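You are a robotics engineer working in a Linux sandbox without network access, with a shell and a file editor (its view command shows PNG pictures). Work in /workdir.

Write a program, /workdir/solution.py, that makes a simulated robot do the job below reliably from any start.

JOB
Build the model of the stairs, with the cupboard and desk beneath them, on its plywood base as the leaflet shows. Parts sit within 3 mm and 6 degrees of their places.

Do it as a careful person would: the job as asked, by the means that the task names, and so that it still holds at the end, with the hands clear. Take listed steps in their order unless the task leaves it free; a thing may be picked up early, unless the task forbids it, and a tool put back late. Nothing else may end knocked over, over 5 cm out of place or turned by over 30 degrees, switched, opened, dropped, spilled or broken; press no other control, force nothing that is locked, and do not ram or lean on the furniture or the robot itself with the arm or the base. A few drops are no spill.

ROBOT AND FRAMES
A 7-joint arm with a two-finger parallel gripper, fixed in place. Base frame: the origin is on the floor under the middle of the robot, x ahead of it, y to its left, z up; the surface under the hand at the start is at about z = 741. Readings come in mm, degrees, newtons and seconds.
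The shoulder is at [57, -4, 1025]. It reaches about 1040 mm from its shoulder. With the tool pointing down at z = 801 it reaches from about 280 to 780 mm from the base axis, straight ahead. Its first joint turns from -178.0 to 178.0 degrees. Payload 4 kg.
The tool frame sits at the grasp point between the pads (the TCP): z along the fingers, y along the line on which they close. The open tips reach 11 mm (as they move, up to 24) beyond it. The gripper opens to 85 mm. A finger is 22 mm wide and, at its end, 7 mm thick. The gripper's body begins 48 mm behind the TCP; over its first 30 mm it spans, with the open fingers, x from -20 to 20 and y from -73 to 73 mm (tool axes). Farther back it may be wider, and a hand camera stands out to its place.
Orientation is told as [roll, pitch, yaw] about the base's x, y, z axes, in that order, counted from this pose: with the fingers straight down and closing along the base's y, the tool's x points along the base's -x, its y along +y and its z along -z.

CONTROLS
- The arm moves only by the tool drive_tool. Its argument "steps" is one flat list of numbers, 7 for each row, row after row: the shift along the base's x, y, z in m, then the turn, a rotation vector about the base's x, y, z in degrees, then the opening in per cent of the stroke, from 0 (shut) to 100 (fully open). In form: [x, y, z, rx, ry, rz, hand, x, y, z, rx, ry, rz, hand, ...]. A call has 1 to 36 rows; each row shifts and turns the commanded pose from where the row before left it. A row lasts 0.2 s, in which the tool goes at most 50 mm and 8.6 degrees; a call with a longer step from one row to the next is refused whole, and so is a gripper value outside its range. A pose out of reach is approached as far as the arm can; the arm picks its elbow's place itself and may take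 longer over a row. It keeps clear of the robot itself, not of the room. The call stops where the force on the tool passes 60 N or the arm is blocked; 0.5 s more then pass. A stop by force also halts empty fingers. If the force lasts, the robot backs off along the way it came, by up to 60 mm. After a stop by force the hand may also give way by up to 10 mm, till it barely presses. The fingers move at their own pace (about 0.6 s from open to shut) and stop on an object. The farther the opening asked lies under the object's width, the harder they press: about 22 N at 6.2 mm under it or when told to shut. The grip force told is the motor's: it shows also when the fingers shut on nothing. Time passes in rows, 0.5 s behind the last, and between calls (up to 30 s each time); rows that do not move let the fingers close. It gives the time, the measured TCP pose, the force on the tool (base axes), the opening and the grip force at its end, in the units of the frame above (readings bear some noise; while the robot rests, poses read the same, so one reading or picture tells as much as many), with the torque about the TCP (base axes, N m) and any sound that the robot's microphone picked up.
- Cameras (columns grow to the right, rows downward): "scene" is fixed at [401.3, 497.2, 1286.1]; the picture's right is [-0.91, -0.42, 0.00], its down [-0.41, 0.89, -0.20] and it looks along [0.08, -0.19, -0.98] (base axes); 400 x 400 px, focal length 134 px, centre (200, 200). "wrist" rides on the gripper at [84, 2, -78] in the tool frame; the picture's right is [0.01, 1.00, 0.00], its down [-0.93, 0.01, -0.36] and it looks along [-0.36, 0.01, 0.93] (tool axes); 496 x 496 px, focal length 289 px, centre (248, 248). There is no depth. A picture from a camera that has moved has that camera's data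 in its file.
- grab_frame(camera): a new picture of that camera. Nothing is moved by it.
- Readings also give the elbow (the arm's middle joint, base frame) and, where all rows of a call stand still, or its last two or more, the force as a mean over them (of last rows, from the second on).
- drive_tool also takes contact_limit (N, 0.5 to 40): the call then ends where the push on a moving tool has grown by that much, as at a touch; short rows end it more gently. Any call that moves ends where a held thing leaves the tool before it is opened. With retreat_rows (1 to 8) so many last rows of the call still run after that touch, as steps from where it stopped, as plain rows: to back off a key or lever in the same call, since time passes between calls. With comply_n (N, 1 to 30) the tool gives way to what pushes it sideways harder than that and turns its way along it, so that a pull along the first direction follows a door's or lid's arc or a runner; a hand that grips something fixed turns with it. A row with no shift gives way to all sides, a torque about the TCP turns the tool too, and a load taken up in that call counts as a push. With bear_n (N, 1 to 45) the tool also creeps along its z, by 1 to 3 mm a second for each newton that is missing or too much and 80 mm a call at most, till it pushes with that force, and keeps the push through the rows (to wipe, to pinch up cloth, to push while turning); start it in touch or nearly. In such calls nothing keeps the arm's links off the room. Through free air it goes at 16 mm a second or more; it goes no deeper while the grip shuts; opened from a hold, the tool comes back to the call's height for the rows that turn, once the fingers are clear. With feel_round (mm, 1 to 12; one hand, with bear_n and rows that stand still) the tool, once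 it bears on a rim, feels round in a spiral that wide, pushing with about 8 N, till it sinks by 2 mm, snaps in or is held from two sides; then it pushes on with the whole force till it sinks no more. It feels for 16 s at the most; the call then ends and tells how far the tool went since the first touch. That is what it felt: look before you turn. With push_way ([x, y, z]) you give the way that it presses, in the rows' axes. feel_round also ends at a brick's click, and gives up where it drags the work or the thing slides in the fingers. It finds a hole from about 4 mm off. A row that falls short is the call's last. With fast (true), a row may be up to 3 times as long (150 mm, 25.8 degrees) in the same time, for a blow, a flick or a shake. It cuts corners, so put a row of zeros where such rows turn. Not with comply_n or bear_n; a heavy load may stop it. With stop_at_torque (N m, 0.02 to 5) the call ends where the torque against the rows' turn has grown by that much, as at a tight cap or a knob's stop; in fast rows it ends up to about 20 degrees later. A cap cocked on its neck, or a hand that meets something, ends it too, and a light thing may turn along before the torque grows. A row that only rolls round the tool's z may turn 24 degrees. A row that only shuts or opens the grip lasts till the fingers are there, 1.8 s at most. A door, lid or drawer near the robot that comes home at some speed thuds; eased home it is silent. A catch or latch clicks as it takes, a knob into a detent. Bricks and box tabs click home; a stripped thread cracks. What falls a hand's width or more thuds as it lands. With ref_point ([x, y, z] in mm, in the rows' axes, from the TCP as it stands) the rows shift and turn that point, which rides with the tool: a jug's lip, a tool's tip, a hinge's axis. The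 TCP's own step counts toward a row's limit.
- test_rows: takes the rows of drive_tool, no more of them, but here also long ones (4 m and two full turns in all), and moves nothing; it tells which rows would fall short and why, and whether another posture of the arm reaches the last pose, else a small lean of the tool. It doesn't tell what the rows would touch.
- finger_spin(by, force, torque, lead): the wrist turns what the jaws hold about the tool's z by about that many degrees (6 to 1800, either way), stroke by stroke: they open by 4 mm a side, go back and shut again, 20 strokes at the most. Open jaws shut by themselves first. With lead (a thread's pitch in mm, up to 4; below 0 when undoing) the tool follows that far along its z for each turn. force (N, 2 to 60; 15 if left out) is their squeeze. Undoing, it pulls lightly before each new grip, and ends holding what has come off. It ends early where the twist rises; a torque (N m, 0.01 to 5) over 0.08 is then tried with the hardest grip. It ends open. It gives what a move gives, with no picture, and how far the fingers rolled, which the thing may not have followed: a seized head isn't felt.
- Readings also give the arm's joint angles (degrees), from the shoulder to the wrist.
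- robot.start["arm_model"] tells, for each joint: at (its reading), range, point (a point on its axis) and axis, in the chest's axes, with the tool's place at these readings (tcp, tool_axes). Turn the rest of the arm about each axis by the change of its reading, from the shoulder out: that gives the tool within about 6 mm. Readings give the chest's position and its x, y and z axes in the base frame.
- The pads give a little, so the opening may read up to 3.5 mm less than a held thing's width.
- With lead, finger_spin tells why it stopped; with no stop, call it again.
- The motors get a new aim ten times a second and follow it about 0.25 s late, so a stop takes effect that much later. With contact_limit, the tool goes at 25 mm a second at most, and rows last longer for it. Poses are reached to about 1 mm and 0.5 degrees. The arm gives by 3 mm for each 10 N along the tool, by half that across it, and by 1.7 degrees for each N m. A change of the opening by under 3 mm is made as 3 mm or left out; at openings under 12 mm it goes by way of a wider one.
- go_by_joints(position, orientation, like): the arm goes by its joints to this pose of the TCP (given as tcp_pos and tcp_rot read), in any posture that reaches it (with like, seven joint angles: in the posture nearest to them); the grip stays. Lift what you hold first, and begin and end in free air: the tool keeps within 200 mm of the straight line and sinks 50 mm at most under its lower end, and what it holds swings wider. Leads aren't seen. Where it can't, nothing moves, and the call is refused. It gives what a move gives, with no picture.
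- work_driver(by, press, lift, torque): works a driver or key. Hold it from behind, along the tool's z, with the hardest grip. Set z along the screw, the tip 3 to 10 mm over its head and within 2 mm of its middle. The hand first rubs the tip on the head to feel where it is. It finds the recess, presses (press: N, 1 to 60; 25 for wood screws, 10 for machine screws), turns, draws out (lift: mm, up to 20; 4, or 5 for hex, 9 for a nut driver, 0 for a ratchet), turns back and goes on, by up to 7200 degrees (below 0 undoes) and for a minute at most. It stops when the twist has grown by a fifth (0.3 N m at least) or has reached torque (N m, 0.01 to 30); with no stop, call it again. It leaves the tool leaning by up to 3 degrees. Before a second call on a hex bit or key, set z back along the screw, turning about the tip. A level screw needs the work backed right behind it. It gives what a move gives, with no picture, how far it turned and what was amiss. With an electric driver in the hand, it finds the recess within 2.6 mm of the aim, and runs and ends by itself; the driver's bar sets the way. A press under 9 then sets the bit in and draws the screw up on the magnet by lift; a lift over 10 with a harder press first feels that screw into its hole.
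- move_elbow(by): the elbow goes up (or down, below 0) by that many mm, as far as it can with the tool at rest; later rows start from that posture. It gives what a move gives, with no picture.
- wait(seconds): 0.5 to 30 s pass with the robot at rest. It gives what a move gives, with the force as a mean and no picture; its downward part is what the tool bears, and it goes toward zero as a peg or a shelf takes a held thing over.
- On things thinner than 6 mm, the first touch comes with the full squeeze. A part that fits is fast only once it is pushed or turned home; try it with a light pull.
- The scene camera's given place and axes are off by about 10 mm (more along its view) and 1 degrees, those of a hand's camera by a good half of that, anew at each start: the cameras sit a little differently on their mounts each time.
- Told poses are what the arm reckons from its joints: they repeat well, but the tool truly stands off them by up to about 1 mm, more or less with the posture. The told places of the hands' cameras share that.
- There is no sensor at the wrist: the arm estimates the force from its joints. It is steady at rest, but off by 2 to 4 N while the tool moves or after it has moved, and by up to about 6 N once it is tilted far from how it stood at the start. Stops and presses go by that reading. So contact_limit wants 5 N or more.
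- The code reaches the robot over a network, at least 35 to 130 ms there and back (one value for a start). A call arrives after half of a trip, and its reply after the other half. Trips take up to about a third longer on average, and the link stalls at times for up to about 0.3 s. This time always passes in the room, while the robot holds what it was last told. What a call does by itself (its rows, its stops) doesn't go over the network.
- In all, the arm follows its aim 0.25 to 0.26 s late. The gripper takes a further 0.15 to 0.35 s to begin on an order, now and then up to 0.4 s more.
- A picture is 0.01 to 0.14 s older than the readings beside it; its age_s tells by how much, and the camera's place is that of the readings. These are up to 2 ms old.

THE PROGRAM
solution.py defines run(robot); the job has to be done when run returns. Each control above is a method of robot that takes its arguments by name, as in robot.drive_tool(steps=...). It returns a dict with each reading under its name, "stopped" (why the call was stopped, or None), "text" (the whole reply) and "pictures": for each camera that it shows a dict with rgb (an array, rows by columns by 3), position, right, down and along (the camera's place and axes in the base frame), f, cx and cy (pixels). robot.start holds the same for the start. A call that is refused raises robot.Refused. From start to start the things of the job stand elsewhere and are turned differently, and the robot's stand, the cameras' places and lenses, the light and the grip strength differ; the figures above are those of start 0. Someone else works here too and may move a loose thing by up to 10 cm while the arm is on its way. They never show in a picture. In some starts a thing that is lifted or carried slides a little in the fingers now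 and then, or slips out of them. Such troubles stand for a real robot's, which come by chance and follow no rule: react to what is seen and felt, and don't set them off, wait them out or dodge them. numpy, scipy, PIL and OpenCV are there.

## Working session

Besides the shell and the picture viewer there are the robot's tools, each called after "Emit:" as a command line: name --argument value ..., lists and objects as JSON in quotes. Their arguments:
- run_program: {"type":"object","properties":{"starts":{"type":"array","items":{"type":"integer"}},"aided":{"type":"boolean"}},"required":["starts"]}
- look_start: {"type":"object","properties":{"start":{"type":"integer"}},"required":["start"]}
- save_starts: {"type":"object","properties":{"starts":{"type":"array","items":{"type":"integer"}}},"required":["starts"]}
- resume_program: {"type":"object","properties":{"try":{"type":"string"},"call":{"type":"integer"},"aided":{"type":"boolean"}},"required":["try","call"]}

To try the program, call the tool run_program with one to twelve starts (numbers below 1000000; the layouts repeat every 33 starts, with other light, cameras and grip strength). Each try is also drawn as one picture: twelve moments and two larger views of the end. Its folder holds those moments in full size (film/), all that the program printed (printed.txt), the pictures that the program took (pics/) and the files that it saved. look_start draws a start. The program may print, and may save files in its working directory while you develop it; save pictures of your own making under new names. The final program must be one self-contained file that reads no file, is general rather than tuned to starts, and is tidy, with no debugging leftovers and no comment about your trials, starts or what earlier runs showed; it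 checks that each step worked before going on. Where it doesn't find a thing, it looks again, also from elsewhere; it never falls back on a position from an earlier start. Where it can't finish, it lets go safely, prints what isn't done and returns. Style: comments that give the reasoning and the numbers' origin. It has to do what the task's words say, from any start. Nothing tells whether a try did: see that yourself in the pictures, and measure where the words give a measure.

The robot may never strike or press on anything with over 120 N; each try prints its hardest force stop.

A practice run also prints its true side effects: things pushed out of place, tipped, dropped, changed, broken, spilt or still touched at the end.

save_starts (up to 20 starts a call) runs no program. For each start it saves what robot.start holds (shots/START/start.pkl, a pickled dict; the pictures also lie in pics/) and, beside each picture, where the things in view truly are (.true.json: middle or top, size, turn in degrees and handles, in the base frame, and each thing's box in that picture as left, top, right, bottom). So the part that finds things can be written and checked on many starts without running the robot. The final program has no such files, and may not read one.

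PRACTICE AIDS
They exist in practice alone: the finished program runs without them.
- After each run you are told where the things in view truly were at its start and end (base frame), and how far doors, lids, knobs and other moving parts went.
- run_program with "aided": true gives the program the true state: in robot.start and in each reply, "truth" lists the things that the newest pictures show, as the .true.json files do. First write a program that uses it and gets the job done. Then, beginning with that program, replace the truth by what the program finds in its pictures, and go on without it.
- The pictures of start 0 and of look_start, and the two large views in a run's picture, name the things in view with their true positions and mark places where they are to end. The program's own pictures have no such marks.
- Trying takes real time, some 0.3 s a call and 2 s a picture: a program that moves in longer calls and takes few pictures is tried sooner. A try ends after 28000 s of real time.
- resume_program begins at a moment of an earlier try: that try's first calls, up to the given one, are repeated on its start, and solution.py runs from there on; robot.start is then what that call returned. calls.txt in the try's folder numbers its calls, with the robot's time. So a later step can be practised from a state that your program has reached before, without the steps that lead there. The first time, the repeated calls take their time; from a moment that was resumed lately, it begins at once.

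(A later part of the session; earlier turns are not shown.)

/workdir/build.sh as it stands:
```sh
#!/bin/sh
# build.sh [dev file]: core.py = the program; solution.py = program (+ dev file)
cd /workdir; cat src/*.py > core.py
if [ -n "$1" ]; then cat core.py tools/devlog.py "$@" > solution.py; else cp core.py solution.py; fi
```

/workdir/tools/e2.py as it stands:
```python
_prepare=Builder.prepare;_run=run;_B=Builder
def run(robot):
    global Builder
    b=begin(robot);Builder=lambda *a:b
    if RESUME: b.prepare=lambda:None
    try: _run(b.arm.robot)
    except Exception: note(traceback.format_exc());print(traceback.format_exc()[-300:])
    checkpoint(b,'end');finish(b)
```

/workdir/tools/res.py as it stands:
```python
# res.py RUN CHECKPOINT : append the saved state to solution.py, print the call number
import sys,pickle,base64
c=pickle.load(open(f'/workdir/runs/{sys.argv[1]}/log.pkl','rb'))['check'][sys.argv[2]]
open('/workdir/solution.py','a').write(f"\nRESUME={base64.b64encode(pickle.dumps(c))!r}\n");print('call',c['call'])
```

```bash
cd /workdir && cat src/90_builder.py; cat tools/devlog.py
```

```text
# ----------------------------------------------------------------------------
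# Building.
# ----------------------------------------------------------------------------

def is_small(part, off):
    """Whether an offset from a part's place lies well inside the job's 3 mm and 6 degrees."""
    if part.kind is TREADS:         # till its post is in, it can swing on its pin as far as the next riser lets it
        off = turn(-np.clip(bearing(off[:2, 0]), -8, 8) * EZ, STRING_Y * EY) @ off
    angle = norm(turn_between(np.eye(4), off)) if part.shape.flat_sided else angle_between(off[:3, 2], EZ)
    return norm(apply(off, part.shape.centre) - part.shape.centre) < 2.5 and angle < 4


class Builder(Nudger):

    def sight(self, part, view):
        """The model frame as this view shows it, so that the arm's and the camera's errors cancel."""
        members = [(BASE, np.eye(4))] + [(p.shape, inv(self.base) @ p.pose) for p in self.parts if p.fitted]
        found = fit(Group(members), self.base, [view], [1.5, 1.5, 0.3, 0.05, 0.05, 0.4], self.base @ part.place,
                    self.blockers(), (4, 2.5, 1.5, 1.5))
        note(" sight", view.id, found.support, int(found.count), ps(inv(self.base @ part.place) @ found.pose @ part.place))
        for shape, T in members:
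            mark(view, shape, found.pose @ T)
        return found.pose

    def swung(self, tread, view, model):
        """How far a tread's free hole is off the string's under it: till its post is in, it swings on its pin."""
        T, pin_, blockers = model @ inv(self.base) @ tread.pose, model @ tread.place @ shift(y=STRING_Y), self.blockers([tread])
        fits = [(fit(TREAD, turn(angle * EZ, pin_[:3, 3]) @ T, [view], [0.3, 0.3, 0.05, 0.05, 0.05, 3], pin_, blockers), angle)
                for angle in range(-9, 10, 3)]
        found, _ = max(fits, key=lambda tried: tried[0].support - abs(tried[1]) / 100)
        if found.support < 0.8 * self.least_support(tread):
            raise Trouble("the tread does not lie where the post has to go")
        if found.support > 0.6 * TREADS.clear:       # else it is seen too flat on to tell
            tread.pose = self.base @ inv(model) @ found.pose
        off = apply(inv(self.base @ tread.place) @ tread.pose, -STRING_Y * EY)[:2] + (0, STRING_Y)
        note(" swung", found.support, int(found.count), off)
        return off

    def seat(self, part, plan):
        """Lower the held part onto its pins or into its slots. Where it stops high, lift it, look and aim anew."""
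        arm, entry, model = self.arm, part.kind.entry, self.base
        place, home = part.place @ part.release @ plan.place.twin, min(entry / 3, 3)

        def tool_at(height, aside=(0, 0)):
            return model @ shift(*aside, height) @ place @ inv(self.in_hand)

        def height():
            self.check_hold()
            return (inv(model) @ arm.tool @ self.in_hand - place)[2, 3]
        # A tread goes down half a millimetre from the next riser, so a part arrives beside its way if that is roomier.
        room, cloud = self.room(), self.load()
        aside = max(itertools.product((0, -7, 7), repeat=2),
                    key=lambda aside: min(room.hand_gap(tool_at(entry + 16, aside), cloud), 8) - norm(aside) / 7)
        self.carry(tool_at(entry + 16, aside) @ self.in_hand)
        for attempt in range(4):
            view = self.measure_held()
            model = self.sight(part, view)
            mouth = np.zeros(2) if part.shape.flat_sided else self.swung(part.mates[0], view, model)
            arm.glide([tool_at(entry + 3, mouth)])
            self.check_hold()
            note(" hover", ps(inv(model) @ arm.tool @ self.in_hand @ inv(pose((0, 0, 0), place[:3, :3])) - pose(place[:3, 3], np.zeros((3, 3)))), arm.force)
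            if attempt == 0:          # the first look is from too high up to go by
                continue
            path = []
            if mouth.any():
                # The tenon enters the tread and then brings it round over the string's hole.
                path = straight(arm.aim, tool_at(entry - 3, mouth), 1.5)
                path += straight(path[-1], tool_at(entry - 4.5), 2) + [tool_at(entry - 4.5)]
            arm.drive(path + straight(path[-1] if path else arm.aim, tool_at(-7), 1.5), contact_limit=6)
            note(" down", ps(inv(model) @ arm.tool @ self.in_hand @ inv(pose((0, 0, 0), place[:3, :3])) - pose(place[:3, 3], np.zeros((3, 3)))), arm.force, bool(arm.stopped))
            # Slots leave 0.3 mm a side, which is about as true as the arm lands. A steady push
            # comes before feeling round, for on a pin that has entered, that drags the string along.
            for search in ({}, {"feel_round": 2}):
                if height() > home:
                    arm.drive([arm.aim] * (2 if search else 7), bear_n=part.kind.push, push_way=[0, 0, -1], **search)
                    arm.aim = arm.tool
                    note(" felt" if search else " push", ps(inv(model) @ arm.tool @ self.in_hand @ inv(pose((0, 0, 0), place[:3, :3])) - pose(place[:3, 3], np.zeros((3, 3)))), arm.force, bool(arm.stopped))
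            if height() < home:
                return self.let_go(plan.place.opening)
            arm.glide([shift(z=max(entry - height(), 0) + 3) @ arm.aim])
        raise Trouble(f"the {part.kind.name} does not go in")

    def judge(self, part, T):
        """Take it that a part is at pose T. It counts as fitted if that is its place and its mates are in."""
        goal = self.base @ part.place
        T = part.kind.nearest_twin(T, goal)
        part.fitted = is_small(part, inv(goal) @ T) and all(mate.fitted for mate in part.mates)
        part.pose = goal if part.fitted and part.kind is not TREADS else T
        return part.fitted

    def inspect(self, part):
        """See that the part is in its place. If the first glance leaves a doubt, look from all round."""
        view = self.arm.view()
        model, blockers = self.sight(part, view), self.blockers([part])
        found = fit(part.shape, model @ part.place, [view], [1, 1, 1, 1, 1, 2], blockers=blockers)
        mark(view, part.shape, found.pose)
        note("INSPECT", part.kind.name, found.support, ps(inv(model @ part.place) @ found.pose), against(view, part, model @ part.place))
        if found.support < 0.8 * part.kind.clear or not self.judge(part, self.base @ inv(model) @ found.pose):
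            self.rise()
            views = self.look_round(apply(model @ part.place, part.shape.centre), 150 + part.shape.radius)
            score, T = polish(part.shape, model @ part.place, views, blockers)
            for view in views: mark(view, part.shape, T)
            note("SECOND", views[0].id, score, ps(inv(model @ part.place) @ T))
            if score < 0.65 * part.kind.clear or not self.judge(part, T):
                raise Trouble(f"the {part.kind.name} does not sit in its place")

    def review(self):
        """Look the model over, for a fall or a hard try may have upset a part that was in its place."""
        self.rise()
        views = self.look_model_over()
        for part in [p for p in self.parts if p.fitted]:
            blockers, least = self.blockers([part]), 0.65 * part.kind.clear
            found = fit(part.shape, part.pose, views, [1, 1, 1, 1, 1, 2], blockers=blockers)
            off = inv(self.base @ part.place) @ found.pose
            note("REVIEW", part.kind.name, found.support, int(found.count), ps(off), views[0].id)
            for view in views: mark(view, part.shape, found.pose)
            # Much is hidden by now, so a part has to be seen plainly to be off, or to be gone.
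            if found.count > 80 and (found.support < least or not is_small(part, off)):
                score, T = polish(part.shape, part.pose, views, blockers)
                note(" doubt", score, ps(inv(self.base @ part.place) @ T))
                if score > max(least, min(found.support, least) + 0.1):
                    self.judge(part, T)
                elif found.support < least / 2:
                    self.find_again(part)
                    self.judge(part, part.pose)

    def straighten(self, part):
        """Right a string that leans in its slots, without lifting it: others may rest on it. False if that is not the case."""
        arm, place = self.arm, self.base @ part.place
        if part.kind not in STRINGS or norm((part.pose - place)[:3, 3]) > 4 or norm(turn_between(place, part.pose)) > 12:
            return False
        plan = self.tries.total() < 2 and best_plan(part.kind, self.holds(part, part.pose), self.holds(part, place))
        if plan:
            self.pick(part, plan)
            tool = place @ inv(self.in_hand)
            arm.drive(straight(arm.aim, tool, 2) + straight(tool, shift(z=-5) @ tool, 1.5), contact_limit=10)
            note("STRAIGHTEN", ps(inv(tool) @ arm.tool), arm.force)
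            self.let_go(plan.place.opening)
            for other in self.parts:          # what leant with it has come back with it, as far as a look bears out
                if other.pose is not None and norm((other.pose - self.base @ other.place)[:3, 3]) < 35:
                    self.judge(other, self.base @ other.place)
            self.review()
        return bool(plan)

    def alike(self, part):
        """The loose parts that can stand in for a part. One that lies on the model or on another has to go first."""
        def on_top(p):
            points = apply(p.pose, p.shape.skin)
            return in_sight(points, points[0] - 1e4 * EZ, self.things([p])).mean() < 0.9
        loose = [p for p in self.parts if p.kind is part.kind and not p.fitted and p.pose is not None]
        return list(filter(on_top, loose)) or loose

    def choose(self, part):
        """Let the like part that is easiest to get at be this one. Gives its plan, or None."""
        final = self.final_holds(part)
        plans = [(best_plan(p.kind, self.holds(p, p.pose), final), p) for p in self.alike(part)]
        plan, best = min(plans, key=lambda option: option[0].cost if option[0] else np.inf)
        part.pose, best.pose = best.pose, part.pose
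        return plan

    def bring_within_reach(self, part):
        """For a part that no grip takes straight to its place."""
        moves = self.regrip, self.nudge, self.clear_way, functools.partial(self.nudge, surely=False)
        for move, T in itertools.product(moves, [p.pose for p in self.alike(part)]):
            other = next(p for p in self.parts if p.pose is T)
            part.pose, other.pose = other.pose, part.pose
            if move(part):
                return
        raise Stuck(f"the {part.kind.name} lies where the hand cannot take it")

    def strays(self, part):
        """Loose parts of other kinds that lie on the model and have to come off it first, the highest first."""
        def place(p):
            return apply(inv(self.base) @ p.pose, p.shape.centre)
        loose = [p for p in self.parts if p.kind is not part.kind and not p.fitted and p.pose is not None]
        return sorted((p for p in loose if (abs(place(p)) < BASE.high)[:2].all()), key=lambda p: -place(p)[2])

    def work_on(self, part):
        """Fit a part, or do the next thing that has to be done before it can be taken."""
        if not self.alike(part):
            self.find_again(part)
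        if self.straighten(part) or any(self.regrip(stray) for stray in self.strays(part)):
            return
        plan = self.choose(part)
        if plan:
            self.pick(part, plan)
            self.seat(part, plan)
            self.inspect(part)
        else:
            self.bring_within_reach(part)

    def recover(self, part):
        """After trouble: put back what is held, find the part that was in work, and see to the model."""
        at_model = BASE.distance(apply(inv(self.base), self.arm.tool[None, :3, 3]) * (1, 1, 0))[0] < 100
        if self.held is not None:
            self.put_back()
        lost = part if self.handled is None or self.handled.fitted else self.handled
        self.find_again(lost)
        self.judge(lost, lost.pose)
        if at_model:
            self.review()

    def build(self):
        """Work on the first part that is not in its place, till a last look finds them all in."""
        turns, trouble = collections.Counter(), None
        for part in iter(lambda: next((p for p in self.parts if not p.fitted), None), None):
            turns[part] += 1
            if turns[part] == 1:
                self.tries.clear()
                checkpoint(self, str(self.parts.index(part)))
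            elif turns[part] > 16:
                raise Stuck(f"the {part.kind.name} could not be fitted")
            try:
                if trouble is None or isinstance(trouble, Replan):
                    self.work_on(part)
                else:
                    self.recover(part)
                trouble = None
                if all(p.fitted for p in self.parts):
                    checkpoint(self, "19")
                    self.review()
            except Trouble as error:
                note("TROUBLE", error)
                checkpoint(self, f"{self.parts.index(part)}t{turns[part]}")
                print(f"Trouble: {error}.")
                trouble = error
                turns[part] += 4 * isinstance(error, Stuck)      # a fresh look may help, but not many

    def stand_clear(self):
        """Let go of whatever is still held and take the hand away from the work."""
        if self.held is not None:
            self.put_back()
        if self.base is not None:
            self.rise()

    def prepare(self):
        self.find_base()
        self.unknown = UNSEEN
        self.calibrate()
        views = self.overview()
        self.find_leaflet(views)
        self.find_parts(views)
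        for part in self.parts:
            if part.pose is None:
                with contextlib.suppress(Trouble):      # it may come to light as others are taken away
                    self.find_again(part)
        self.unknown = []


def run(robot):
    builder = Builder(robot, leaflet_steps())
    try:
        builder.prepare()
        builder.build()
    except (Trouble, robot.Refused) as error:
        print(f"Stopped: {error}.")
    finally:
        builder.stand_clear()
    missing = [part.kind.name for part in builder.parts if not part.fitted]
    print(f"Not done; still to be fitted: {', '.join(missing)}." if missing else "All 19 parts are seen in their places.")


# ---- DEV ----
import pickle, time, traceback, os, base64
np.set_printoptions(precision=2,suppress=True,linewidth=200)
LOG=[];CHECK={};RESUME=None
class Spy:
    def __init__(s,r): s.r=r; s.n=0; s.start=r.start; s.Refused=r.Refused; s.last=r.start; s.truth=None
    def __getattr__(s,k):
        f=getattr(s.r,k)
        def g(**kw):
            s.n+=1
            try: o=f(**kw)
            except s.r.Refused as e: note('REFUSED',k,e); s.n-=1; raise
            if o.get('truth') is not None: s.truth=o['truth']
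            if k!='grab_frame':
                s.last=o
                extra=[l for l in o['text'].split('\n') if l.split(':')[0] not in('t','tcp_pos','tcp_rot','force','torque','opening','finger_force','joint angles','elbow','chest position','chest axes') and not l.startswith(('joints allow','stops so far')) and 'as much as was asked' not in l and 'mean' not in l[:30] and l.strip()]
                if extra or k!='drive_tool': note(f'  [{s.n}]',k,' / '.join(extra)[:300].replace('out of reach, approached as far as the arm can:','OOR'),[int(x) for x in o['joint angles']])
            return o
        return g
_view=Arm.view
def _logged(self):
    v=_view(self); v.id=len(LOG); v.truth=self.robot.truth
    LOG.append(dict(jpg=cv2.imencode('.jpg',v.rgb,[1,93,cv2.IMWRITE_JPEG_SAMPLING_FACTOR,cv2.IMWRITE_JPEG_SAMPLING_FACTOR_444])[1],f=v.f,told=v.told,tool=v.tool,opening=v.opening,call=self.robot.n,truth=self.robot.truth))
    return v
Arm.view=_logged
def checkpoint(b,name):
    a=b.arm;CHECK[name]=dict(call=a.robot.n,aim=a.aim,grip=a.grip,strength=a.strength,camera=a.camera,mount=a.mount.copy(),parts=[(p.pose,p.fitted) for p in b.parts],held=b.parts.index(b.held) if b.held else None,
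        own={k:(tuple(v) if isinstance(v,Grip) else v) for k,v in vars(b).items() if k not in('arm','parts','held','unknown','handled','tries','prepare')})
    note('== checkpoint',name,'call',a.robot.n,'t',a.robot.last['t'],'real',int(time.time()-T0))
def begin(robot):
    global T0;T0=time.time()
    robot=Spy(robot)
    if not RESUME: return Builder(robot,leaflet_steps())
    c=pickle.loads(base64.b64decode(RESUME));robot.n=c['call'];robot.start=robot.wait(seconds=.5)
    b=Builder(robot,leaflet_steps());restore(b,c);return b
def restore(b,c):
    a=b.arm;a.aim,a.grip,a.camera,a.mount=c['aim'],c['grip'],c['camera'],c['mount'];vars(b).update(c['own']);a.strength=c.get('strength',50)
    for p,(T,f) in zip(b.parts,c['parts']): p.pose,p.fitted=T,f
    b.held=None if c['held'] is None else b.parts[c['held']];b.unknown=[]
def finish(b):
    open('notes.txt','w').write('\n'.join(NOTES)+'\n')
    pickle.dump(dict(log=LOG,base=b.base,mount=b.arm.mount,marks=MARKS,check=CHECK),open('log.pkl','wb'))
```

```bash
cd /workdir && ./build.sh tools/e2.py && python3 tools/res.py 029_start35 18
```

```text
call 471
```

Emit:
resume_program --try "029_start35" --call 471 --aided true

```text
start 35: the program ran to its end; ended at 2069 s after 316 calls; force stops 5, the hardest at 66 N; side effects: sm rail on the floor; picture: runs/031_start35/film.png
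truly, at the start (base frame, mm): model cupboard middle [169.0, 835.0, 773.0], turned -179.0 degrees; model desk leg middle [50.0, 506.0, 772.0], turned -44.0 degrees; model desk well middle [-55.0, 774.0, 752.0], turned 22.0 degrees; model desk lid middle [-78.0, 602.0, 758.0], turned -38.0 degrees; wall string middle [115.0, 655.0, 830.0], turned -126.0 degrees; open string middle [72.0, 665.0, 824.0], turned -122.0 degrees; stair tread middle [423.0, 330.0, 758.0], turned 35.0 degrees; newel post middle [494.0, 184.0, 804.0], turned -36.0 degrees; stair tread middle [557.0, 242.0, 758.0], turned 68.0 degrees; baluster middle [429.0, 231.0, 798.0], turned -36.0 degrees; stair tread middle [501.0, 402.0, 758.0], turned 42.0 degrees; baluster middle [461.0, 207.0, 798.0], turned -36.0 degrees; stair tread middle [590.0, 326.0, 758.0], turned 47.0 degrees; baluster middle [358.0, 282.0, 798.0], turned -36.0 degrees; stair tread middle [527.0, 473.0, 758.0], turned 60.0 degrees; baluster middle [526.0, 160.0, 798.0], turned -36.0 degrees
truly, at the end (base frame, mm): model cupboard middle [296.0, 549.0, 791.0], turned -36.0 degrees; model desk well middle [-59.0, 772.0, 752.0], turned 38.0 degrees; model desk lid middle [337.0, 504.0, 804.0], turned -37.0 degrees; wall string middle [324.0, 578.0, 837.0], turned -36.0 degrees; open string middle [277.0, 513.0, 834.0], turned -36.0 degrees; stair tread middle [218.0, 606.0, 786.0], turned -36.0 degrees; newel post middle [493.0, 184.0, 804.0], turned -25.0 degrees; stair tread middle [557.0, 242.0, 758.0], turned 68.0 degrees; baluster middle [429.0, 231.0, 798.0], turned -82.0 degrees; stair tread middle [184.0, 545.0, 778.0], turned -4.0 degrees; baluster middle [461.0, 207.0, 798.0], turned -114.0 degrees; stair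 tread middle [587.0, 323.0, 758.0], turned 48.0 degrees; baluster middle [358.0, 282.0, 798.0], turned -70.0 degrees; stair tread middle [527.0, 473.0, 758.0], turned 60.0 degrees; baluster middle [526.0, 160.0, 798.0], turned -47.0 degrees; stair tread middle [648.0, 375.0, 758.0], turned 36.0 degrees
Trouble: the hand met something on its way.
Trouble: the arm does not get to its place.
Trouble: the hand met something on its way.
Trouble: the arm does not get to its place.
Trouble: the arm does not get to its place.
Trouble: the hand met something on its way.
Trouble: the hand met something on its way.
Trouble: the handrail slipped out of the fingers.
Trouble: the handrail cannot be found.
Stopped: the handrail could not be fitted.
Not done; still to be fitted: handrail.
```

View /workdir/runs/031_start35/film.png

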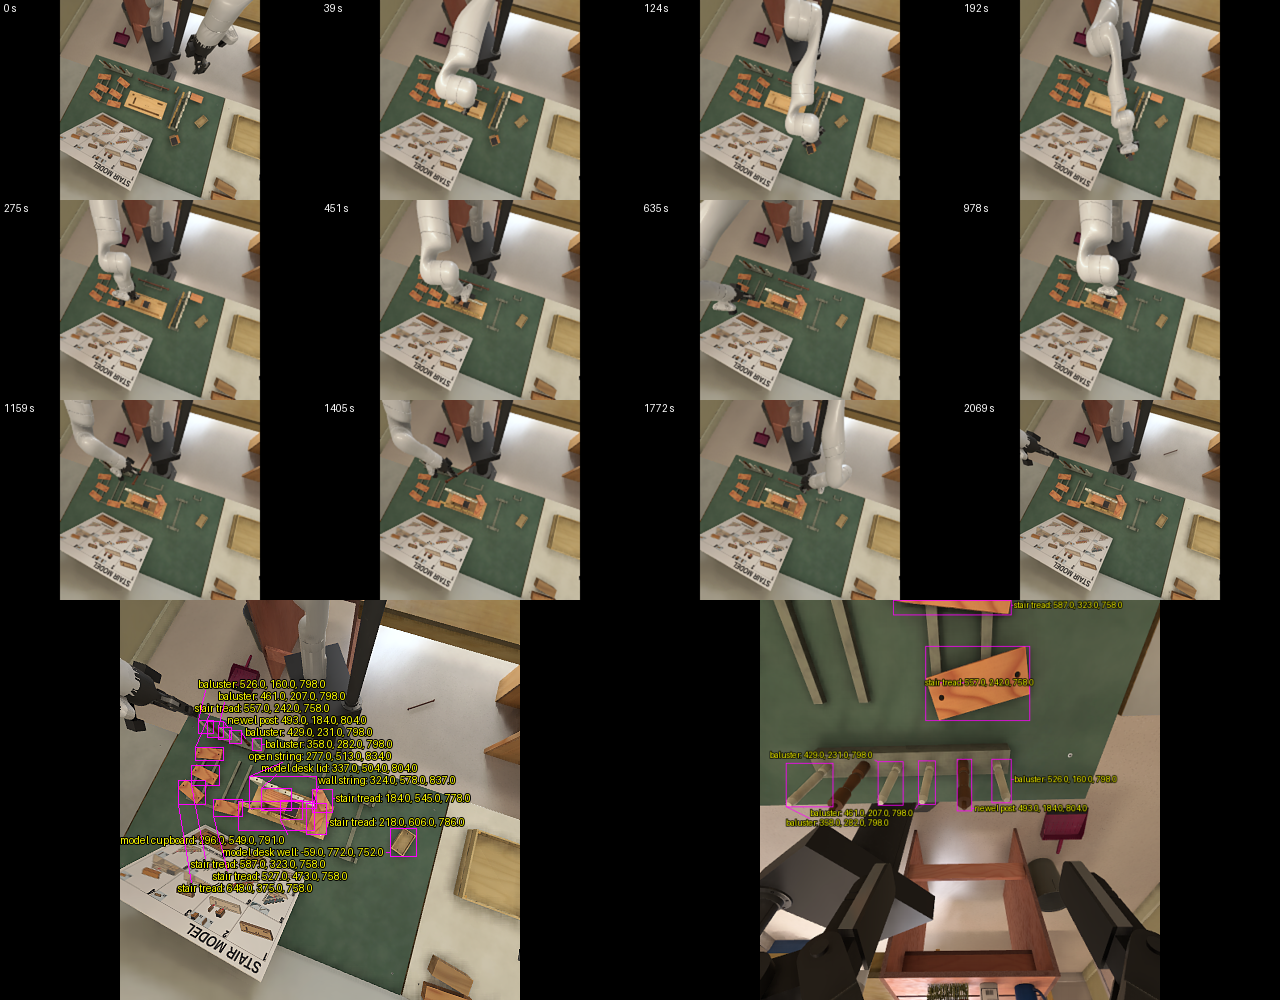

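```bash
cd /workdir && ls runs | tail -4; python3 tools/sm.py 029_start35 029_start72 029_start66 | cut -c1-400; head -30 runs/031_start35/notes.txt | cut -c1-160
```

```text
029_start71
029_start72
029_start73
031_start35
029_start35 found 19 min 0.61 false 0.54 | !!REFUSED go_by_joints it found no way there; nothing moved 0:R[not where it was] 0t1:R.. 3:~54. 7:~78. 18:RN.[not where it was] 18t2:R.[not where it was] 18t5:R.[not where it was] 18t8:RN.[not where it was] 18t11:R.[not where it was] 18t14:. 19:? end:2278 review sup 0.48 off 1.5 rot 0.7
029_start72 found 19 min 0.55 false 0.41 | 4:[drop] 4t1:~56. 6:.f2[sit in its place] 6t1:?T 11:R.. 18:R.. 19:? end:1901 review sup 0.24 off 3.7 rot 1.1
029_start66 found 19 min 0.6 false 0.47 | 3:[than it seemed to] 3t1:. 4:~48. 5:.f 6:.f2[sit in its place] 6t1:?T? 18:R.. 19: end:1915 review sup 0.28 off 2.8 rot 1.7
  [472] wait  [60, 29, 1, 70, -1, 81, -5]
== checkpoint 18 call 473 t 964.70 real 1
stopover 8.35 (340.0 -180.0 16.8 | -37.8 27.2 70.5)
pick handrail 8.35 1.65 1.02 5.68 26 26 (-35.6 -19.9 -23.1 | 80.5 31.8 162.3)
 NOT ARRIVED (-22.2 -32.1 16.7 | 1.1 -1.1 0.5) [1.2 0.3 0.8] [70. 40. -2. 78. -2. 78. -7.]
  [477] go_by_joints  [70, 12, -3, 83, 0, 84, 0]
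 remeasure 0 0.69 (0.7 -167.6 -0.3 | -90.4 -0.2 -33.0)
 remeasure 1 0.71 (1.2 -167.4 0.1 | -90.5 -0.1 -33.0)
 at (0.6 0.2 -0.1 | 0.1 0.0 0.0) [0.8 0.2 1.7]
 shut 10.00 (0.7 0.1 -0.2 | 0.1 0.0 0.0) [0.8 0.3 2. ] 27.50 6.06
 held 2 0.66 109 (-0.5 -0.2 0.4 | -0.2 0.1 -0.0) 10.00 
 way [   2 -168   24] [  86 -262   42] [ 175 -137   78] [ 340 -180   47]
  [490] drive_tool stopped in row 26: the arm was blocked (hand on something outside); the commanded pose is now the measured one [14, 59, 25, 81, -60, 97, -92]
 NOT ARRIVED (-64.2 33.7 21.9 | 1.7 -1.9 -11.0) [1.2 1.5 0.8] [ 14.  60.  26.  82. -60.  97. -92.]
 held 3 0.71 106 (-0.5 -0.3 0.7 | -0.6 0.0 0.3) 10.00 
 way [ 316 -112   78] [ 340 -180   47]
  [492] drive_tool stopped in row 6: the arm was blocked (hand on something outside); the commanded pose is now the measured one [13, 61, 26, 80, -62, 100, -94]
 NOT ARRIVED (-67.0 34.9 17.2 | -0.8 -3.6 -7.9) [-4.4  6.3  1.6] [ 14.  61.  27.  80. -62. 100. -94.]
 held 4 0.65 97 (-0.4 -0.3 0.8 | -0.5 -1.0 0.9) 10.40 
 way [ 321 -110   82] [ 341 -180   46]
  [494] drive_tool stopped in row 5: the force on the tool passed its limit at 61 N (the readings are from after the stop); the commanded pose is now the measur
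TROUBLE the hand met something on its way
== checkpoint 18t1 call 494 t 1020.60 real 68
 way [ 323 -109   83] [ 224 -165   90] [ 140 -134   81] [ 140 -134   61] [  92 -233   46] [  56 -232   41] [   1 -167   30]
 NOT ARRIVED (-3.7 -0.2 0.4 | 0.1 -1.3 0.6) [ 2.1 -2.   0.6] [81. 41. -5. 97. 20. 53. 46.]
 held 5 0.49 107 (0.2 0.2 -0.5 | -0.2 5.7 -0.8) 10.00 
 way [   4 -167   28] [   0 -167   27]
 held 6 0.70 108 (-0.5 -0.2 0.3 | -0.1 0.0 -0.0) 10.00 
 down (0.4 -0.1 0.1 | -0.1 -0.2 -0.1) [ 0.9 -0.2  2.5] True J [85. 46. -3. 94. 22. 54. 41.] [  92.1  302.1 1317.1]
 stage 0.65
```

```bash
cd /workdir && cat src/60_bench.py
```

```text
# ----------------------------------------------------------------------------
# Moving among the things on the bench.
# ----------------------------------------------------------------------------

class Trouble(Exception):
    """A step did not work as planned."""


class Replan(Trouble):
    """A part lies otherwise than was thought, and its pose has been put right."""


class Stuck(Trouble):
    """There is no plan for a step."""


class Room:
    """Clearance tests against (shape, pose) obstacles and the bench top, whose pose is `top`."""

    ENOUGH = 20.0

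    def __init__(self, obstacles, top):
        self.obstacles, self.level = obstacles, inv(top)[2]
        corners = [apply(T, shape.corners) for shape, T in obstacles]
        self.low = np.array([c.min(0) for c in corners]) - self.ENOUGH
        self.high = np.array([c.max(0) for c in corners]) + self.ENOUGH

    def height(self, points):
        return (points @ self.level[:3]).min() + self.level[3]

    def gap(self, points):
        least = self.ENOUGH
        for k in np.flatnonzero(((self.low < points.max(0)) & (self.high > points.min(0))).all(1)):
            shape, T = self.obstacles[k]
            local = apply(inv(T), points)
            local = local[((local > shape.low - least) & (local < shape.high + least)).all(1)]
            if len(local):
                least = min(least, shape.distance(local).min())
        return least

    def arm_gap(self, T):
        """For the hand's body and the forearm. Their sizes are less sure, so 4 mm are taken off."""
        joints, elbow = posture(T)
        axis = along_line(wrist_of(T) + SHOULDER, elbow, 25)
        points = np.vstack([apply(T, HAND_BODY), apply(T @ turn(joints[6] * EZ), WRIST_LINK)]
                           + [axis + 52 * side for side in (EX, -EX, EY, -EY, EZ, -EZ)])
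        return min(self.gap(points), self.height(points)) - 4

    def hand_gap(self, T, cloud):
        """For the whole arm, with `cloud` for the fingers and what they hold."""
        points = apply(T, cloud)
        return min(self.gap(points), self.height(points), self.arm_gap(T))


class Mover:
    """Knows where things are and takes the hand from place to place without touching them."""

    def __init__(self, robot, parts):
        self.arm, self.parts = Arm(robot), parts
        self.base = self.leaflet = None
        self.held = self.in_hand = None      # the part between the fingers and its pose in the tool frame
        self.gripped = None                  # that pose as it was gripped, or after its last slide
        self.taken = None                    # where that part was taken from, and with what opening
        self.handled = None                  # the part that the hand last went for
        self.tries = collections.Counter()   # how often each grip has been tried on the part in work
        self.unknown = []                    # space that has not been looked at yet

    @property
    def top(self):
        return self.base @ shift(z=-BASE_THICK)

    def off_mat(self, T):
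        """How far a place lies outside the part of the mat where things are safe to leave."""
        place = apply(inv(self.top), T[:3, 3])[:2]
        return norm(place - place.clip((MAT_X[0] + 40, MAT_Y[0] + 30), (MAT_X[1] - 40, MAT_Y[1] - 100)))

    def things(self, but=()):
        """The base, the leaflet and the parts at rest, as (shape, pose)."""
        found = [(BASE, self.base), (LEAFLET, self.leaflet)]
        found += [(p.shape, p.pose) for p in self.parts if p is not self.held and p not in but]
        return [(shape, T) for shape, T in found if T is not None]

    def blockers(self, but=()):
        """All that may hide something from the hand's camera just now."""
        held = [] if self.held is None or self.held in but else [(self.held.shape, self.arm.tool @ self.in_hand)]
        return self.things(but) + held + [(rack, self.base) for rack in RACKS]

    def room(self, but=()):
        fixed = [(shape, self.base) for shape in RACKS + SURROUNDINGS + self.unknown]
        return Room(self.things(but) + fixed, self.top)

    def load(self):
        fingers = finger_cloud(round(self.arm.opening))
        return fingers if self.held is None else np.vstack([fingers, apply(self.in_hand, self.held.shape.cloud)])

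    def passage(self, start, goal):
        """A test for the stretches of a way from start to goal.

        They have to leave 12 mm all round. Straight over an end, a narrow one may be as narrow as that end is.
        """
        room, cloud, least = self.room(), self.load(), min(slack(start), slack(goal), 0) - 3
        ends = np.array([start[:2, 3], goal[:2, 3]])
        gaps = np.minimum([room.hand_gap(T, cloud) - 1.5 for T in (start, goal)], 5)

        def margin(T):
            off = norm(ends - T[:2, 3])
            return min(12, *np.maximum(gaps + off / 8, np.minimum(gaps + 0.6 * off, 7)))

        def free(A, B, narrow=True):
            return all(slack(T) > least and room.hand_gap(T, cloud) > (margin(T) if narrow else 12)
                       for T in swing(A, B, 10 if narrow else 14)[::-1])
        return free

    def route(self, goal, detours=False):
        """Up, across and down, as low as the room allows. None if there is no such way."""
        start, heights = self.arm.aim, self.top[2, 3] + np.arange(0, 480, 15)
        free = self.passage(start, goal)
        for height in heights[heights > min(start[2, 3], goal[2, 3]) - 15]:
            A, B = (within_reach(shift(z=max(height - T[2, 3], 0)) @ T) for T in (start, goal))
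            if free(A, B, narrow=False):
                if free(start, A) and free(goal, B):
                    return [start, A, B, goal]
                break

        # Far out, the hand cannot rise much before it has come in. Grow ways from both ends till they meet.
        ways, line, random = ([[start]], [[goal]]), [start] + swing(start, goal, 40), np.random.default_rng(0)
        for _ in range(500 if detours else 0):
            near = line[int(np.clip(random.uniform(-0.6, 1.6), 0, 1) * (len(line) - 1))]
            C = within_reach(shift(*random.normal(0, 60, 2), abs(random.normal(0, 130))) @ near)
            if free(C, C, narrow=False):
                for tree in ways:
                    nearest = sorted(tree, key=lambda way: norm((way[-1] - C)[:3, 3]) + 60 * len(way))[:4]
                    tree += itertools.islice((way + [C] for way in nearest if free(way[-1], C)), 1)
                if all(tree[-1][-1] is C for tree in ways):
                    return ways[0][-1] + ways[1][-1][-2::-1]
        return None

    def fall_risk(self, T):
        """How much harm it would do if the held part fell from the hand at pose T; 1 is a fall of no height."""
        shape, local = self.held.shape, inv(self.top) @ T @ self.in_hand
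        place, fall = apply(local, shape.centre), apply(local, shape.corners)[:, 2].min()
        scatter = fall / 2 + (10 if shape.flat_sided else 60)
        to_model = norm(np.maximum(abs(place[:2]) - BASE.high[:2], 0))
        to_back = norm(np.maximum([abs(place[0]) - BASE.high[0], STRING_Y - place[1]], 0))      # behind the wall string
        to_reach = 740 - norm((apply(self.top, place) - SHOULDER)[:2])
        distances = np.array([to_model, to_back, to_reach, place[1] - MAT_Y[0]])
        return 1 + fall / 30 + ramp(distances - scatter, np.array([30, 30, 50, 60]), -40) @ (6, 12, 10, 40)

    def low_route(self, start, goal):
        """The way on a grid along which a fall of the held part would do least harm (A* search), or None."""
        line, way = [start] + swing(start, goal, 10), (goal - start)[:3, 3] * (1, 1, 0)
        n, free = int(norm(way) / 40) + 1, self.passage(start, goal)
        grid = np.array([way / n, 35 * unit(np.cross(EZ, way)), 20 * EZ])
        steps = [(i, j, 0) for i in (-1, 0, 1) for j in (-1, 0, 1) if i or j] + [(0, 0, 1), (0, 0, -1)]

        @functools.cache
        def at(cell):
            T = pose(start[:3, 3] + cell @ grid, line[round(np.clip(cell[0] / n, 0, 1) * (len(line) - 1))][:3, :3])
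            return T, self.fall_risk(T)

        def harm(path):
            return sum(norm((B - A)[:3, 3]) * np.mean([self.fall_risk(T) for T in [A] + swing(A, B, 30)])
                       for A, B in zip(path, path[1:]))

        def straightened(path):
            k = next(k for k in range(len(path) - 1, 0, -1) if k == 1 or
                     harm([path[0], path[k]]) < 1.05 * harm(path[:k + 1]) and free(path[0], path[k]))
            return [path[0]] + (straightened(path[k:]) if k < len(path) - 1 else path[k:])
        queue, done = [(0.0, 0.0, [(0, 0, 0)])], set()
        while queue:
            _, cost, cells = heapq.heappop(queue)
            cell, (T, risk) = cells[-1], at(cells[-1])
            if cell in done or len(cells) > 1 and not free(at(cells[-2])[0], T):
                continue
            if cell[:2] == (n, 0) and abs(T[2, 3] - goal[2, 3] - 10) <= 10 and free(T, goal):
                return straightened([at(c)[0] for c in cells] + [goal])
            done.add(cell)
            for step in steps:
                i, j, k = near = tuple(np.add(cell, step))
                if -3 < i < n + 3 and abs(j) < 8 and k < 16 and near not in done:
                    total = cost + norm(step @ grid) * (risk + at(near)[1]) / 2
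                    heapq.heappush(queue, (total + 6 * norm((at(near)[0] - goal)[:3, 3]), total, cells + [near]))
        return None

    def rise(self):
        """Take the empty hand up over the height of any loose part: straight up, unless something overhangs it."""
        arm, room, cloud = self.arm, self.room([self.handled]), self.load()
        lift = max(self.top[2, 3] + 210 - arm.aim[2, 3], 0)
        ways = [swing(arm.aim, pose(lift * way) @ arm.aim, 25) for way in (EZ, -arm.aim[:3, 2], *circle(0, 0, 1, 0.6, 8))]
        arm.glide(max(ways, key=lambda way: min(2, *(room.hand_gap(T, cloud) for T in way))))

    def travel(self, goal, corners=None):
        arm = self.arm
        if self.room().hand_gap(goal, self.load()) < 0:
            raise Trouble("there is no room for the hand where it has to go")
        for _ in range(3):
            corners = corners or self.held and self.low_route(arm.aim, goal) or self.route(goal, detours=True)
            if self.held: note(" way", *[np.round(apply(inv(self.base) @ T @ self.in_hand, self.held.shape.centre)).astype(int) for T in corners or []])
            if corners is None:
                raise Trouble("there is no free way for the arm")
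            path = [arm.aim]
            for A, B in zip(corners, corners[1:]):
                if not np.allclose(A, B):
                    leg = swing(A, B, 40 if self.held is None else 30)
                    path += leg + leg[-1:]        # a still row, or the lagging arm would cut the corner
            arrived = arm.glide(path[1:] or [goal])
            met = arm.blocked or "force" in str(arm.stopped)
            if arm.blocked:
                arm.glide(path[:-6:-1])
            self.check_hold()
            if met:
                raise Trouble("the hand met something on its way")
            self.raise_elbow()
            if arrived:
                return
            note(" NOT ARRIVED", ps(inv(goal) @ arm.tool), arm.force, np.round(arm.joints))
            if self.held is None:
                self.rise()
                arm.unfold()
            else:                     # the part may have turned in the fingers and caught on something
                self.measure_held()
            corners = None
        raise Trouble("the arm does not get to its place")

    def check_hold(self):
        arm, part = self.arm, self.held
        if part is not None and (arm.opening < arm.grip + 1.5 or "left the tool" in str(arm.stopped)):
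            part.pose, self.held = arm.tool @ self.in_hand, None
            raise Trouble(f"the {part.kind.name} slipped out of the fingers")

    def least_support(self, part):
        """How much of its outline has to show for a part to count as seen. After each failure less: it may just be faint."""
        return part.kind.clear * max(0.66 - 0.06 * self.tries.total(), 0.33)

    def measure_held(self):
        """See how the part sits in the hand. The pads fix it across their faces, but it may slide down and turn."""
        self.check_hold()
        view, shape, blockers = self.arm.view(), self.held.shape, self.blockers([self.held])
        pads = view.tool @ shift(z=tip_reach(view.opening) - 10)
        before, down = inv(pads) @ view.tool @ self.gripped, unit(-pads[2, :3] * (1, 0, 1))

        def slid(found):
            slide = inv(pads) @ found.pose @ inv(before)
            return norm(slide[:3, 3]) + norm(turn_between(np.eye(4), slide))

        def tried(slide, start):
            return fit(shape, pads @ slide @ inv(pads) @ start, [view], [0.5, 0.4, 0.6, 0.5, 0.8, 0.4], pads, blockers,
                       (4, 2.5, 1.5, 1.5))
        drops, asides = [pose(d * down) for d in range(0, 16, 3)], [pose(d * np.cross(EY, down)) for d in range(-6, 7, 3)]
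        turns, cants = [turn(a * EY) for a in range(-12, 13, 3)], [turn(a * EX) for a in range(-12, 13, 3)]
        found = tried(np.eye(4), pads @ before)
        rounds = [[A @ B for A in shifts for B in twists if not np.allclose(A, B)] for shifts, twists in
                  ((drops, turns), (asides, turns[2:-2]), ([inv(drops[1])] + drops[:2], cants))]
        if self.held.kind is RAILS:       # it is seen edge on, so a shift and a turn together can look like neither
            rounds = [drops + turns]
        for slides in rounds:
            # Edges behind the part bear out many a pose by chance, so a slide has to be seen clearly.
            found = max([found] + [tried(slide, found.pose) for slide in slides],
                        key=lambda f: f.support - 0.03 * np.sqrt(slid(f)))
        note(" held", view.id, found.support, int(found.count), ps(inv(pads) @ found.pose @ inv(before)), view.opening, against(view, self.held, found.pose))
        mark(view, self.held.shape, found.pose)
        if found.support < 0.85 * self.least_support(self.held):
            raise Trouble(f"the {self.held.kind.name} has turned in the fingers")
        self.in_hand = inv(view.tool) @ found.pose
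        if slid(found) > 2:
            self.gripped = self.in_hand
        return view

    def raise_elbow(self):
        """The elbow swings aside near a joint's stop and stays there; the reach tests want it up."""
        arm = self.arm
        sunk = posture(arm.tool)[1][2] - arm.elbow[2]
        if sunk > 25 and slack(arm.tool) > 20:
            with contextlib.suppress(arm.robot.Refused):
                arm.note(arm.robot.move_elbow(by=float(sunk)))

    def look_at(self, point, distance, heading, slant=21.0, target=None):
        """A picture of a point, from as near to the wanted viewpoint as reach and room allow.

        The camera stands on the `heading` side and looks down `slant` off the vertical (21 with the fingers
        straight down). Viewpoints from which the `target` part is hidden are passed over.
        """
        if self.arm.joints[5] < 0 or abs(self.arm.joints[4]) > 110:      # the wrist has turned over, or is about to
            self.rise()
            self.arm.unfold()
        room, cloud = self.room(), np.vstack([self.load(), finger_cloud(STROKE)])
        blockers, camera = self.things([target]), self.arm.camera @ self.arm.mount
        sights = np.array([point]) if target is None else apply(target.pose, target.shape.skin[::5])
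        choices = itertools.product(range(-180, 180, 20), (0, -10, -21, -35, -50, 12), (0, 30, 70, 120, 190))
        cost = {c: abs(c[0]) / 40 + abs(c[1]) / 12 + c[2] / 40 for c in choices}
        best = (np.inf, None)
        for choice in sorted(cost, key=cost.get):
            if cost[choice] >= best[0]:
                break
            T = hand_axes(heading + choice[0], slant + choice[1] - 21)
            T = pose(point - apply(T @ camera, (distance + choice[2]) * EZ)) @ T
            if slack(T) > 2 and abs(posture(T)[0][4]) < 100 and room.hand_gap(T, cloud) > 13:
                hidden = np.mean(~in_sight(sights, (T @ camera)[:3, 3], blockers))
                if cost[choice] + 8 * hidden < best[0]:
                    corners = self.route(T)
                    best = (cost[choice] + 8 * hidden, corners) if corners else best
        if best[1] is None:
            raise Trouble("the camera cannot be brought there")
        self.travel(best[1][-1], best[1])
        if self.arm.grip < STROKE:        # open fingers hide least
            self.arm.set_grip(STROKE)
        return self.arm.view()
```

```bash
cd /workdir && grep -n "slipped" -B8 runs/031_start35/notes.txt | cut -c1-170 | head -30; cat src/25_plan.py
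```

```text
179-pick handrail 9.34 1.65 1.20 6.49 26 26 (35.6 -19.9 23.1 | -99.5 -31.8 17.7)
180- remeasure 84 0.71 (-0.6 -167.8 0.0 | -90.5 -0.4 -33.5)
181- remeasure 85 0.68 (-1.2 -166.9 0.4 | -90.3 -0.4 -33.6)
182- at (-0.3 -0.0 0.5 | -0.2 -0.1 0.3) [1.9 0.5 1.8]
183- shut 10.00 (-0.3 0.1 0.4 | -0.3 -0.1 -0.1) [1.8 0.7 1.4] 28.50 6.06
184- held 86 0.71 97 (0.5 0.1 -0.4 | 0.8 0.1 0.1) 10.00 
185- way [  -1 -167   25] [ 113 -176   67] [ 287 -145   87] [ 300 -180   47]
186-  [745] drive_tool heard: thud / stopped in row 36: the held thing left the tool; the commanded pose is now the measured one [83, 27, 26, 128, 57, 16, 14]
187:TROUBLE the handrail slipped out of the fingers
# ----------------------------------------------------------------------------
# How each kind of part lies, is held and goes in.
# ----------------------------------------------------------------------------

# pose is the tool's, in the part's frame. A rough grip only serves to set a part on another face.
Grip = collections.namedtuple("Grip", "cost pose width rough")
# Near the bench the hand can lean 55 degrees with its camera up and 38 with it down: a quarter turn in all.
WIDE_LEANS = (0, 20, 36, 45, 54)


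def grips(point, across, width, depths, cost=0.0, approach=-EZ, leans=(0, 15, 30, 45), cants=(0,), rough=False):
    """Ways to pinch a part at a point. Both tips pass the point by one of the depths, the first being the best.

    The hand may lean either way along the pads, or be canted a little across them.
    """
    axes, found = pose(point, np.column_stack([np.cross(across, approach), across, approach])), []
    leans, cants = (np.union1d(angles, np.negative(angles)) for angles in (leans, cants))
    for (k, depth), lean, cant, half in itertools.product(enumerate(depths), leans, cants, (0, 180)):
        depth += abs(np.sin(np.radians([cant, lean]))) @ (width / 2, -FINGER_WIDTH / 2)
        tool = axes @ shift(z=depth) @ turn(cant * EX) @ turn(lean * EY) @ turn(half * EZ) @ shift(z=-tip_reach(width))
        found.append(Grip(cost + abs(lean) / 20 + abs(cant) / 6 + 1.5 * k, tool, width, rough))
    return found


def rough_grips(point, across, width, depth, *approaches, cost=1.0, leans=WIDE_LEANS):
    return [grip for way in approaches for grip in grips(point, across, width, [depth], cost, way, leans, rough=True)]


def in_view(holds, *ends):
    """Make those grips dear with which the hand's camera sees none of a part's ends: a slide would not show.

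    The fingers hide what lies behind them, and the picture ends about 105 mm out on the camera's side.
    """
    return [grip if any(-30 < x < 105 for x, _, _ in apply(inv(grip.pose), ends)) else grip._replace(cost=grip.cost + 3)
            for grip in holds]


def post_grips(z, width, *elsewhere):
    """Near the top, from above or from the side. A fallen post may have to be taken elsewhere: (z, width)."""
    holds = grips((0, 0, z), EY, width, [12]) + grips((0, 0, z), EY, width, [9, width / 2], 1, EX, WIDE_LEANS)
    return in_view(holds, (0, 0, 0)) + [
        grip for z, width in elsewhere for grip in rough_grips((0, 0, z), EY, width, 4, EX, cost=3, leans=(0, 25, 50))]


def string_grips(point, *elsewhere):
    """Over the centre of mass, or by the tall end once the treads are on.

    A fallen string is stood up by its top step, and shifted by (point, across, width).
    """
    return grips(point, EY, 12, [12]) + rough_grips((120, 0, 115), EY, 12, 4, -EX, cost=8, leans=(30, 45)) + [
        grip for z in (145, 153) for grip in rough_grips((100, 0, z), EX, 40, 6, EY, -EY, cost=(z - 141) / 4)] + [
        grip for hold in elsewhere for grip in rough_grips(*hold, 5, EY, -EY, cost=4, leans=(0, 20, 40))]


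class Kind:
    """
    rests   how it usually lies on the bench, up to a turn about the vertical
    faces   how it can lie on a flat top after a fall; the first is the proper way
    drops   (turn, height) from which it may be let go, to fall onto the first face
    entry   how far over its place it first meets its pins or slots
    push    the force (N) that it bears there without turning in the weakest grip
    camera  the sides (model bearings) from which the hand's camera sees it go in well
    clear   the share of its outline that pictures show as clear edges when it is where it is thought to be
    twins   the turns that leave it the same
    decoy   a turn that leaves it looking nearly the same from afar
    """

    def __init__(self, name, shape, rests, faces, holds, entry, push, camera, clear, twins=(), drops=(), decoy=None):
        self.name, self.shape, self.entry, self.push, self.camera = name, shape, entry, push, camera
        self.rests, self.faces, self.twins = rests, [shape.laid(turn(face)) for face in faces], [np.eye(4), *twins]
        self.clear, self.decoy, self.layings = clear, decoy, [(face, face) for face in self.faces]
        self.layings[1:1] = [(shift(z=height) @ shape.laid(turn(tilt)), self.faces[0]) for tilt, height in drops]
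        self.grips = [grip for grip in sorted(holds, key=lambda grip: grip.cost)
                      if shape.distance(apply(grip.pose, finger_cloud(grip.width + 10))).min() > 0.5]

    def nearest_twin(self, T, other):
        """Of the poses that look the same as T, the one that is turned least from another."""
        return min((T @ twin for twin in self.twins), key=lambda U: norm(turn_between(other, U)))

    def up(self, T):
        """At pose T, the upward normal of the face that the part most nearly lies on."""
        return max((T[:3, :3] @ twin[:3, :3] @ face[2, :3] for twin in self.twins for face in self.faces),
                   key=lambda normal: normal[2])


HALF_TURN, ANY_TURN = [turn(180 * EZ)], [turn(a * EZ) for a in range(15, 360, 15)]
UPRIGHT = np.zeros(3)
LID_LIES = -12.0 * EX              # on a flat top the lid lies on its lip and its plug

CUPBOARDS = Kind(
    "cupboard", CUPBOARD, [shift()], [UPRIGHT, 90 * EX, -90 * EX, -90 * EY, 62 * EY, 180 * EX],
    [grip for d in (0, -12, 12) for grip in
     grips((d, 0, 56), EY, 50, [24, 17, 11], abs(d) / 6) + grips((0, d, 56), EX, 44, [8.5], 3 + abs(d) / 6)]
    + rough_grips((0, 0, 28), EY, 50, 12, EX, -EX, EZ) + rough_grips((8, 0, 35), EX, 60, 12, EY, -EY),
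    entry=9.5, push=10, camera=(0, 180), clear=0.73)
LEGS = Kind(
    "desk leg", LEG, [shift()], [UPRIGHT, 90 * EY, 90 * EX],
    grips((0, 0, 48), EX, 12, [23]) + grips((0, 0, 48), EY, 50, [23], 2)
    + rough_grips((0, 0, 26), EY, 50, 6, EX) + rough_grips((0, 0, 26), EX, 12, 8, EY),
    entry=SLOT_DEPTH, push=10, camera=(90, 180), clear=0.6, twins=HALF_TURN)
WELLS = Kind(
    "desk well", WELL, [shift()], [UPRIGHT, 180 * EX, -90 * EY, 90 * EX],
    grips((0, 0, 14), EY, 50, [13, 10, 7]) + grips((43, 0, 14), EX, 3.4, [8, 5], 4)
    + rough_grips((15, 0, 7), EY, 50, 6.5, EZ, -EZ) + rough_grips((38, 19, 7), EZ, 14, 17, -EY),
    entry=6, push=6, camera=(0, 180), clear=0.83, twins=HALF_TURN)
LIDS = Kind(
    "desk lid", LID, [shift(z=6) @ turn(LID_LIES)] + [shift(z=16) @ turn(tilt * EX) for tilt in (-5, 0, 5)],
    [LID_LIES, 180 * EX, 90 * EY, -90 * EY],
    # Fingers that end on the splayed lip slide up it. So they pass its edge, or else pinch the top alone.
    [grip for x in (0, -25, 25) for grip in
     grips((x, -2.5, -6.7), turn(LID_LIES)[1, :3], 57.5, [4], abs(x) / 15, -turn(LID_LIES)[2, :3])
     + grips((x, -1.5, 0), EY, 53.6, [0.7], 4 + abs(x) / 15)]
    + rough_grips((0, -2.8, 0), EY, 55.6, 3, EZ),
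    entry=13.5, push=6, camera=(0, 180), clear=0.73, drops=[(LID_LIES, 7)], decoy=turn(180 * EZ, -1.4 * EY))
STRINGS = WALL_STRINGS, OPEN_STRINGS = tuple(Kind(
    name, shape, [shift(z=2)], [UPRIGHT, 90 * EX, -90 * EX], holds, entry=SLOT_DEPTH, push=6, camera=(180,), clear=clear)
    for name, shape, holds, clear in (
        ("wall string", WALL_STRING, string_grips((32, 0, 95), ((-50, 0, 27), EZ, 54)), 0.62),
        ("open string", OPEN_STRING, string_grips((24, 0, 93), ((113, 0, 60), EX, 14), ((113, 0, 20), EX, 14),
                                                  ((-94, 0, 14), EZ, 28)), 0.85)))
TREADS = Kind(       # on the ladder, on the mat, or with one edge fallen off the ladder's end
    "tread", TREAD, [shift(z=10) @ turn(90 * EZ), shift(), shift(z=7) @ turn(11 * EY), shift(z=8.5) @ turn(23 * EY)],
    [UPRIGHT, 90 * EY],
    [grip for y in (0, -17, 17, -36, 36) for grip in grips((0, y, 0), EX, 43, [5, 0.4, -1.2], abs(y) / 25, cants=(0, 6))]
    + rough_grips((-21.5, 0, 3), EZ, 6, 14, EX),
    entry=6, push=6, camera=(90,), clear=0.85, twins=[turn(180 * axis, TREAD.centre) for axis in (EZ, EY, EX)],
    drops=[(UPRIGHT, 7), (45 * EY, 0)])
BALUSTERS, NEWELS = (Kind(       # seen along the row, one post would hide the next
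    name, shape, [shift(z=5)], [90 * EY], holds, entry=TENON, push=8, camera=(90, 150, -150), clear=clear, twins=ANY_TURN)
    for name, shape, holds, clear in (
        ("baluster", BALUSTER, post_grips(80, 9, (24, 10), (50, 10), (92, 8.6), (5, 5)), 0.72),
        ("newel post", NEWEL, post_grips(87, 14, (28, 14), (55, 12.6), (5, 5)), 0.6)))
RAILS = Kind(
    "handrail", RAIL, [shift(z=18) @ turn(roll * EX) @ inv(RAIL_AXES) for roll in (-90, 90)],
    [PITCH * EY, 90 * EX, -90 * EX],
    in_view([grip for s in (0, -22, 22, -36, 36, -46) for grip in
             grips(s * RAIL_AXES[:3, 0], EY, 12, [11, 8, 5], abs(s) / 40, leans=(0, 15, 30))], -RAIL_END)
    + in_view([grip for s in (0, -36, 36) for grip in rough_grips(
        s * RAIL_AXES[:3, 0], RAIL_AXES[:3, 2], 10, 7, EY, -EY, cost=abs(s) / 40, leans=(0, 15, 30))], RAIL_END, -RAIL_END),
    entry=10, push=6, camera=(180,), clear=0.7, twins=[turn(180 * EY)], decoy=turn(180 * RAIL_AXES[:3, 0]))


class Part:
    """One part of the kit: its place in the model frame, the parts it rests on, and its pose once found."""

    def __init__(self, kind, place, *mates):
        self.kind, self.shape, self.place, self.mates = kind, kind.shape, shift(*place), mates
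        self.release = np.eye(4)      # where the fingers let go of it, seen from its place
        self.pose, self.fitted = None, False


def leaflet_steps():
    """The parts in the leaflet's order."""
    step_z = STEP_Z - SLOT_DEPTH
    post_z = step_z + TREAD_THICK - TENON
    cupboard, leg = Part(CUPBOARDS, (CUPBOARD_X, 0, 0)), Part(LEGS, (LEG_X, 0, -SLOT_DEPTH))
    well = Part(WELLS, (LEG_X - 35.25, 0, 40), cupboard, leg)
    lid = Part(LIDS, (LEG_X - 35.25, 0, 54), well)
    strings = [Part(WALL_STRINGS, (0, STRING_Y, -SLOT_DEPTH)), Part(OPEN_STRINGS, (0, -STRING_Y, -SLOT_DEPTH))]
    treads = [Part(TREADS, (x, 0, z), *strings) for x, z in zip(STEP_X, step_z)]
    # Behind the second tread the cupboard leaves 4.5 mm for a 7.5 mm finger. That tread is set on its
    # pin with its back edge raised over the cupboard's top, and sinks the last 8 mm by itself.
    treads[1].release = shift(z=5.3) @ turn(-10.5 * EY)
    balusters, newels = ([Part(kind, (STEP_X[k], -STRING_Y, post_z[k]), treads[k]) for k in steps]
                         for kind, steps in ((BALUSTERS, (1, 2, 3, 4)), (NEWELS, (0, 5))))
    rail = Part(RAILS, (STEP_X.mean(), -STRING_Y, post_z.mean() + 97 + 7), *newels)
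    return [cupboard, leg, well, lid, *strings, *treads, *balusters, *newels, rail]
```

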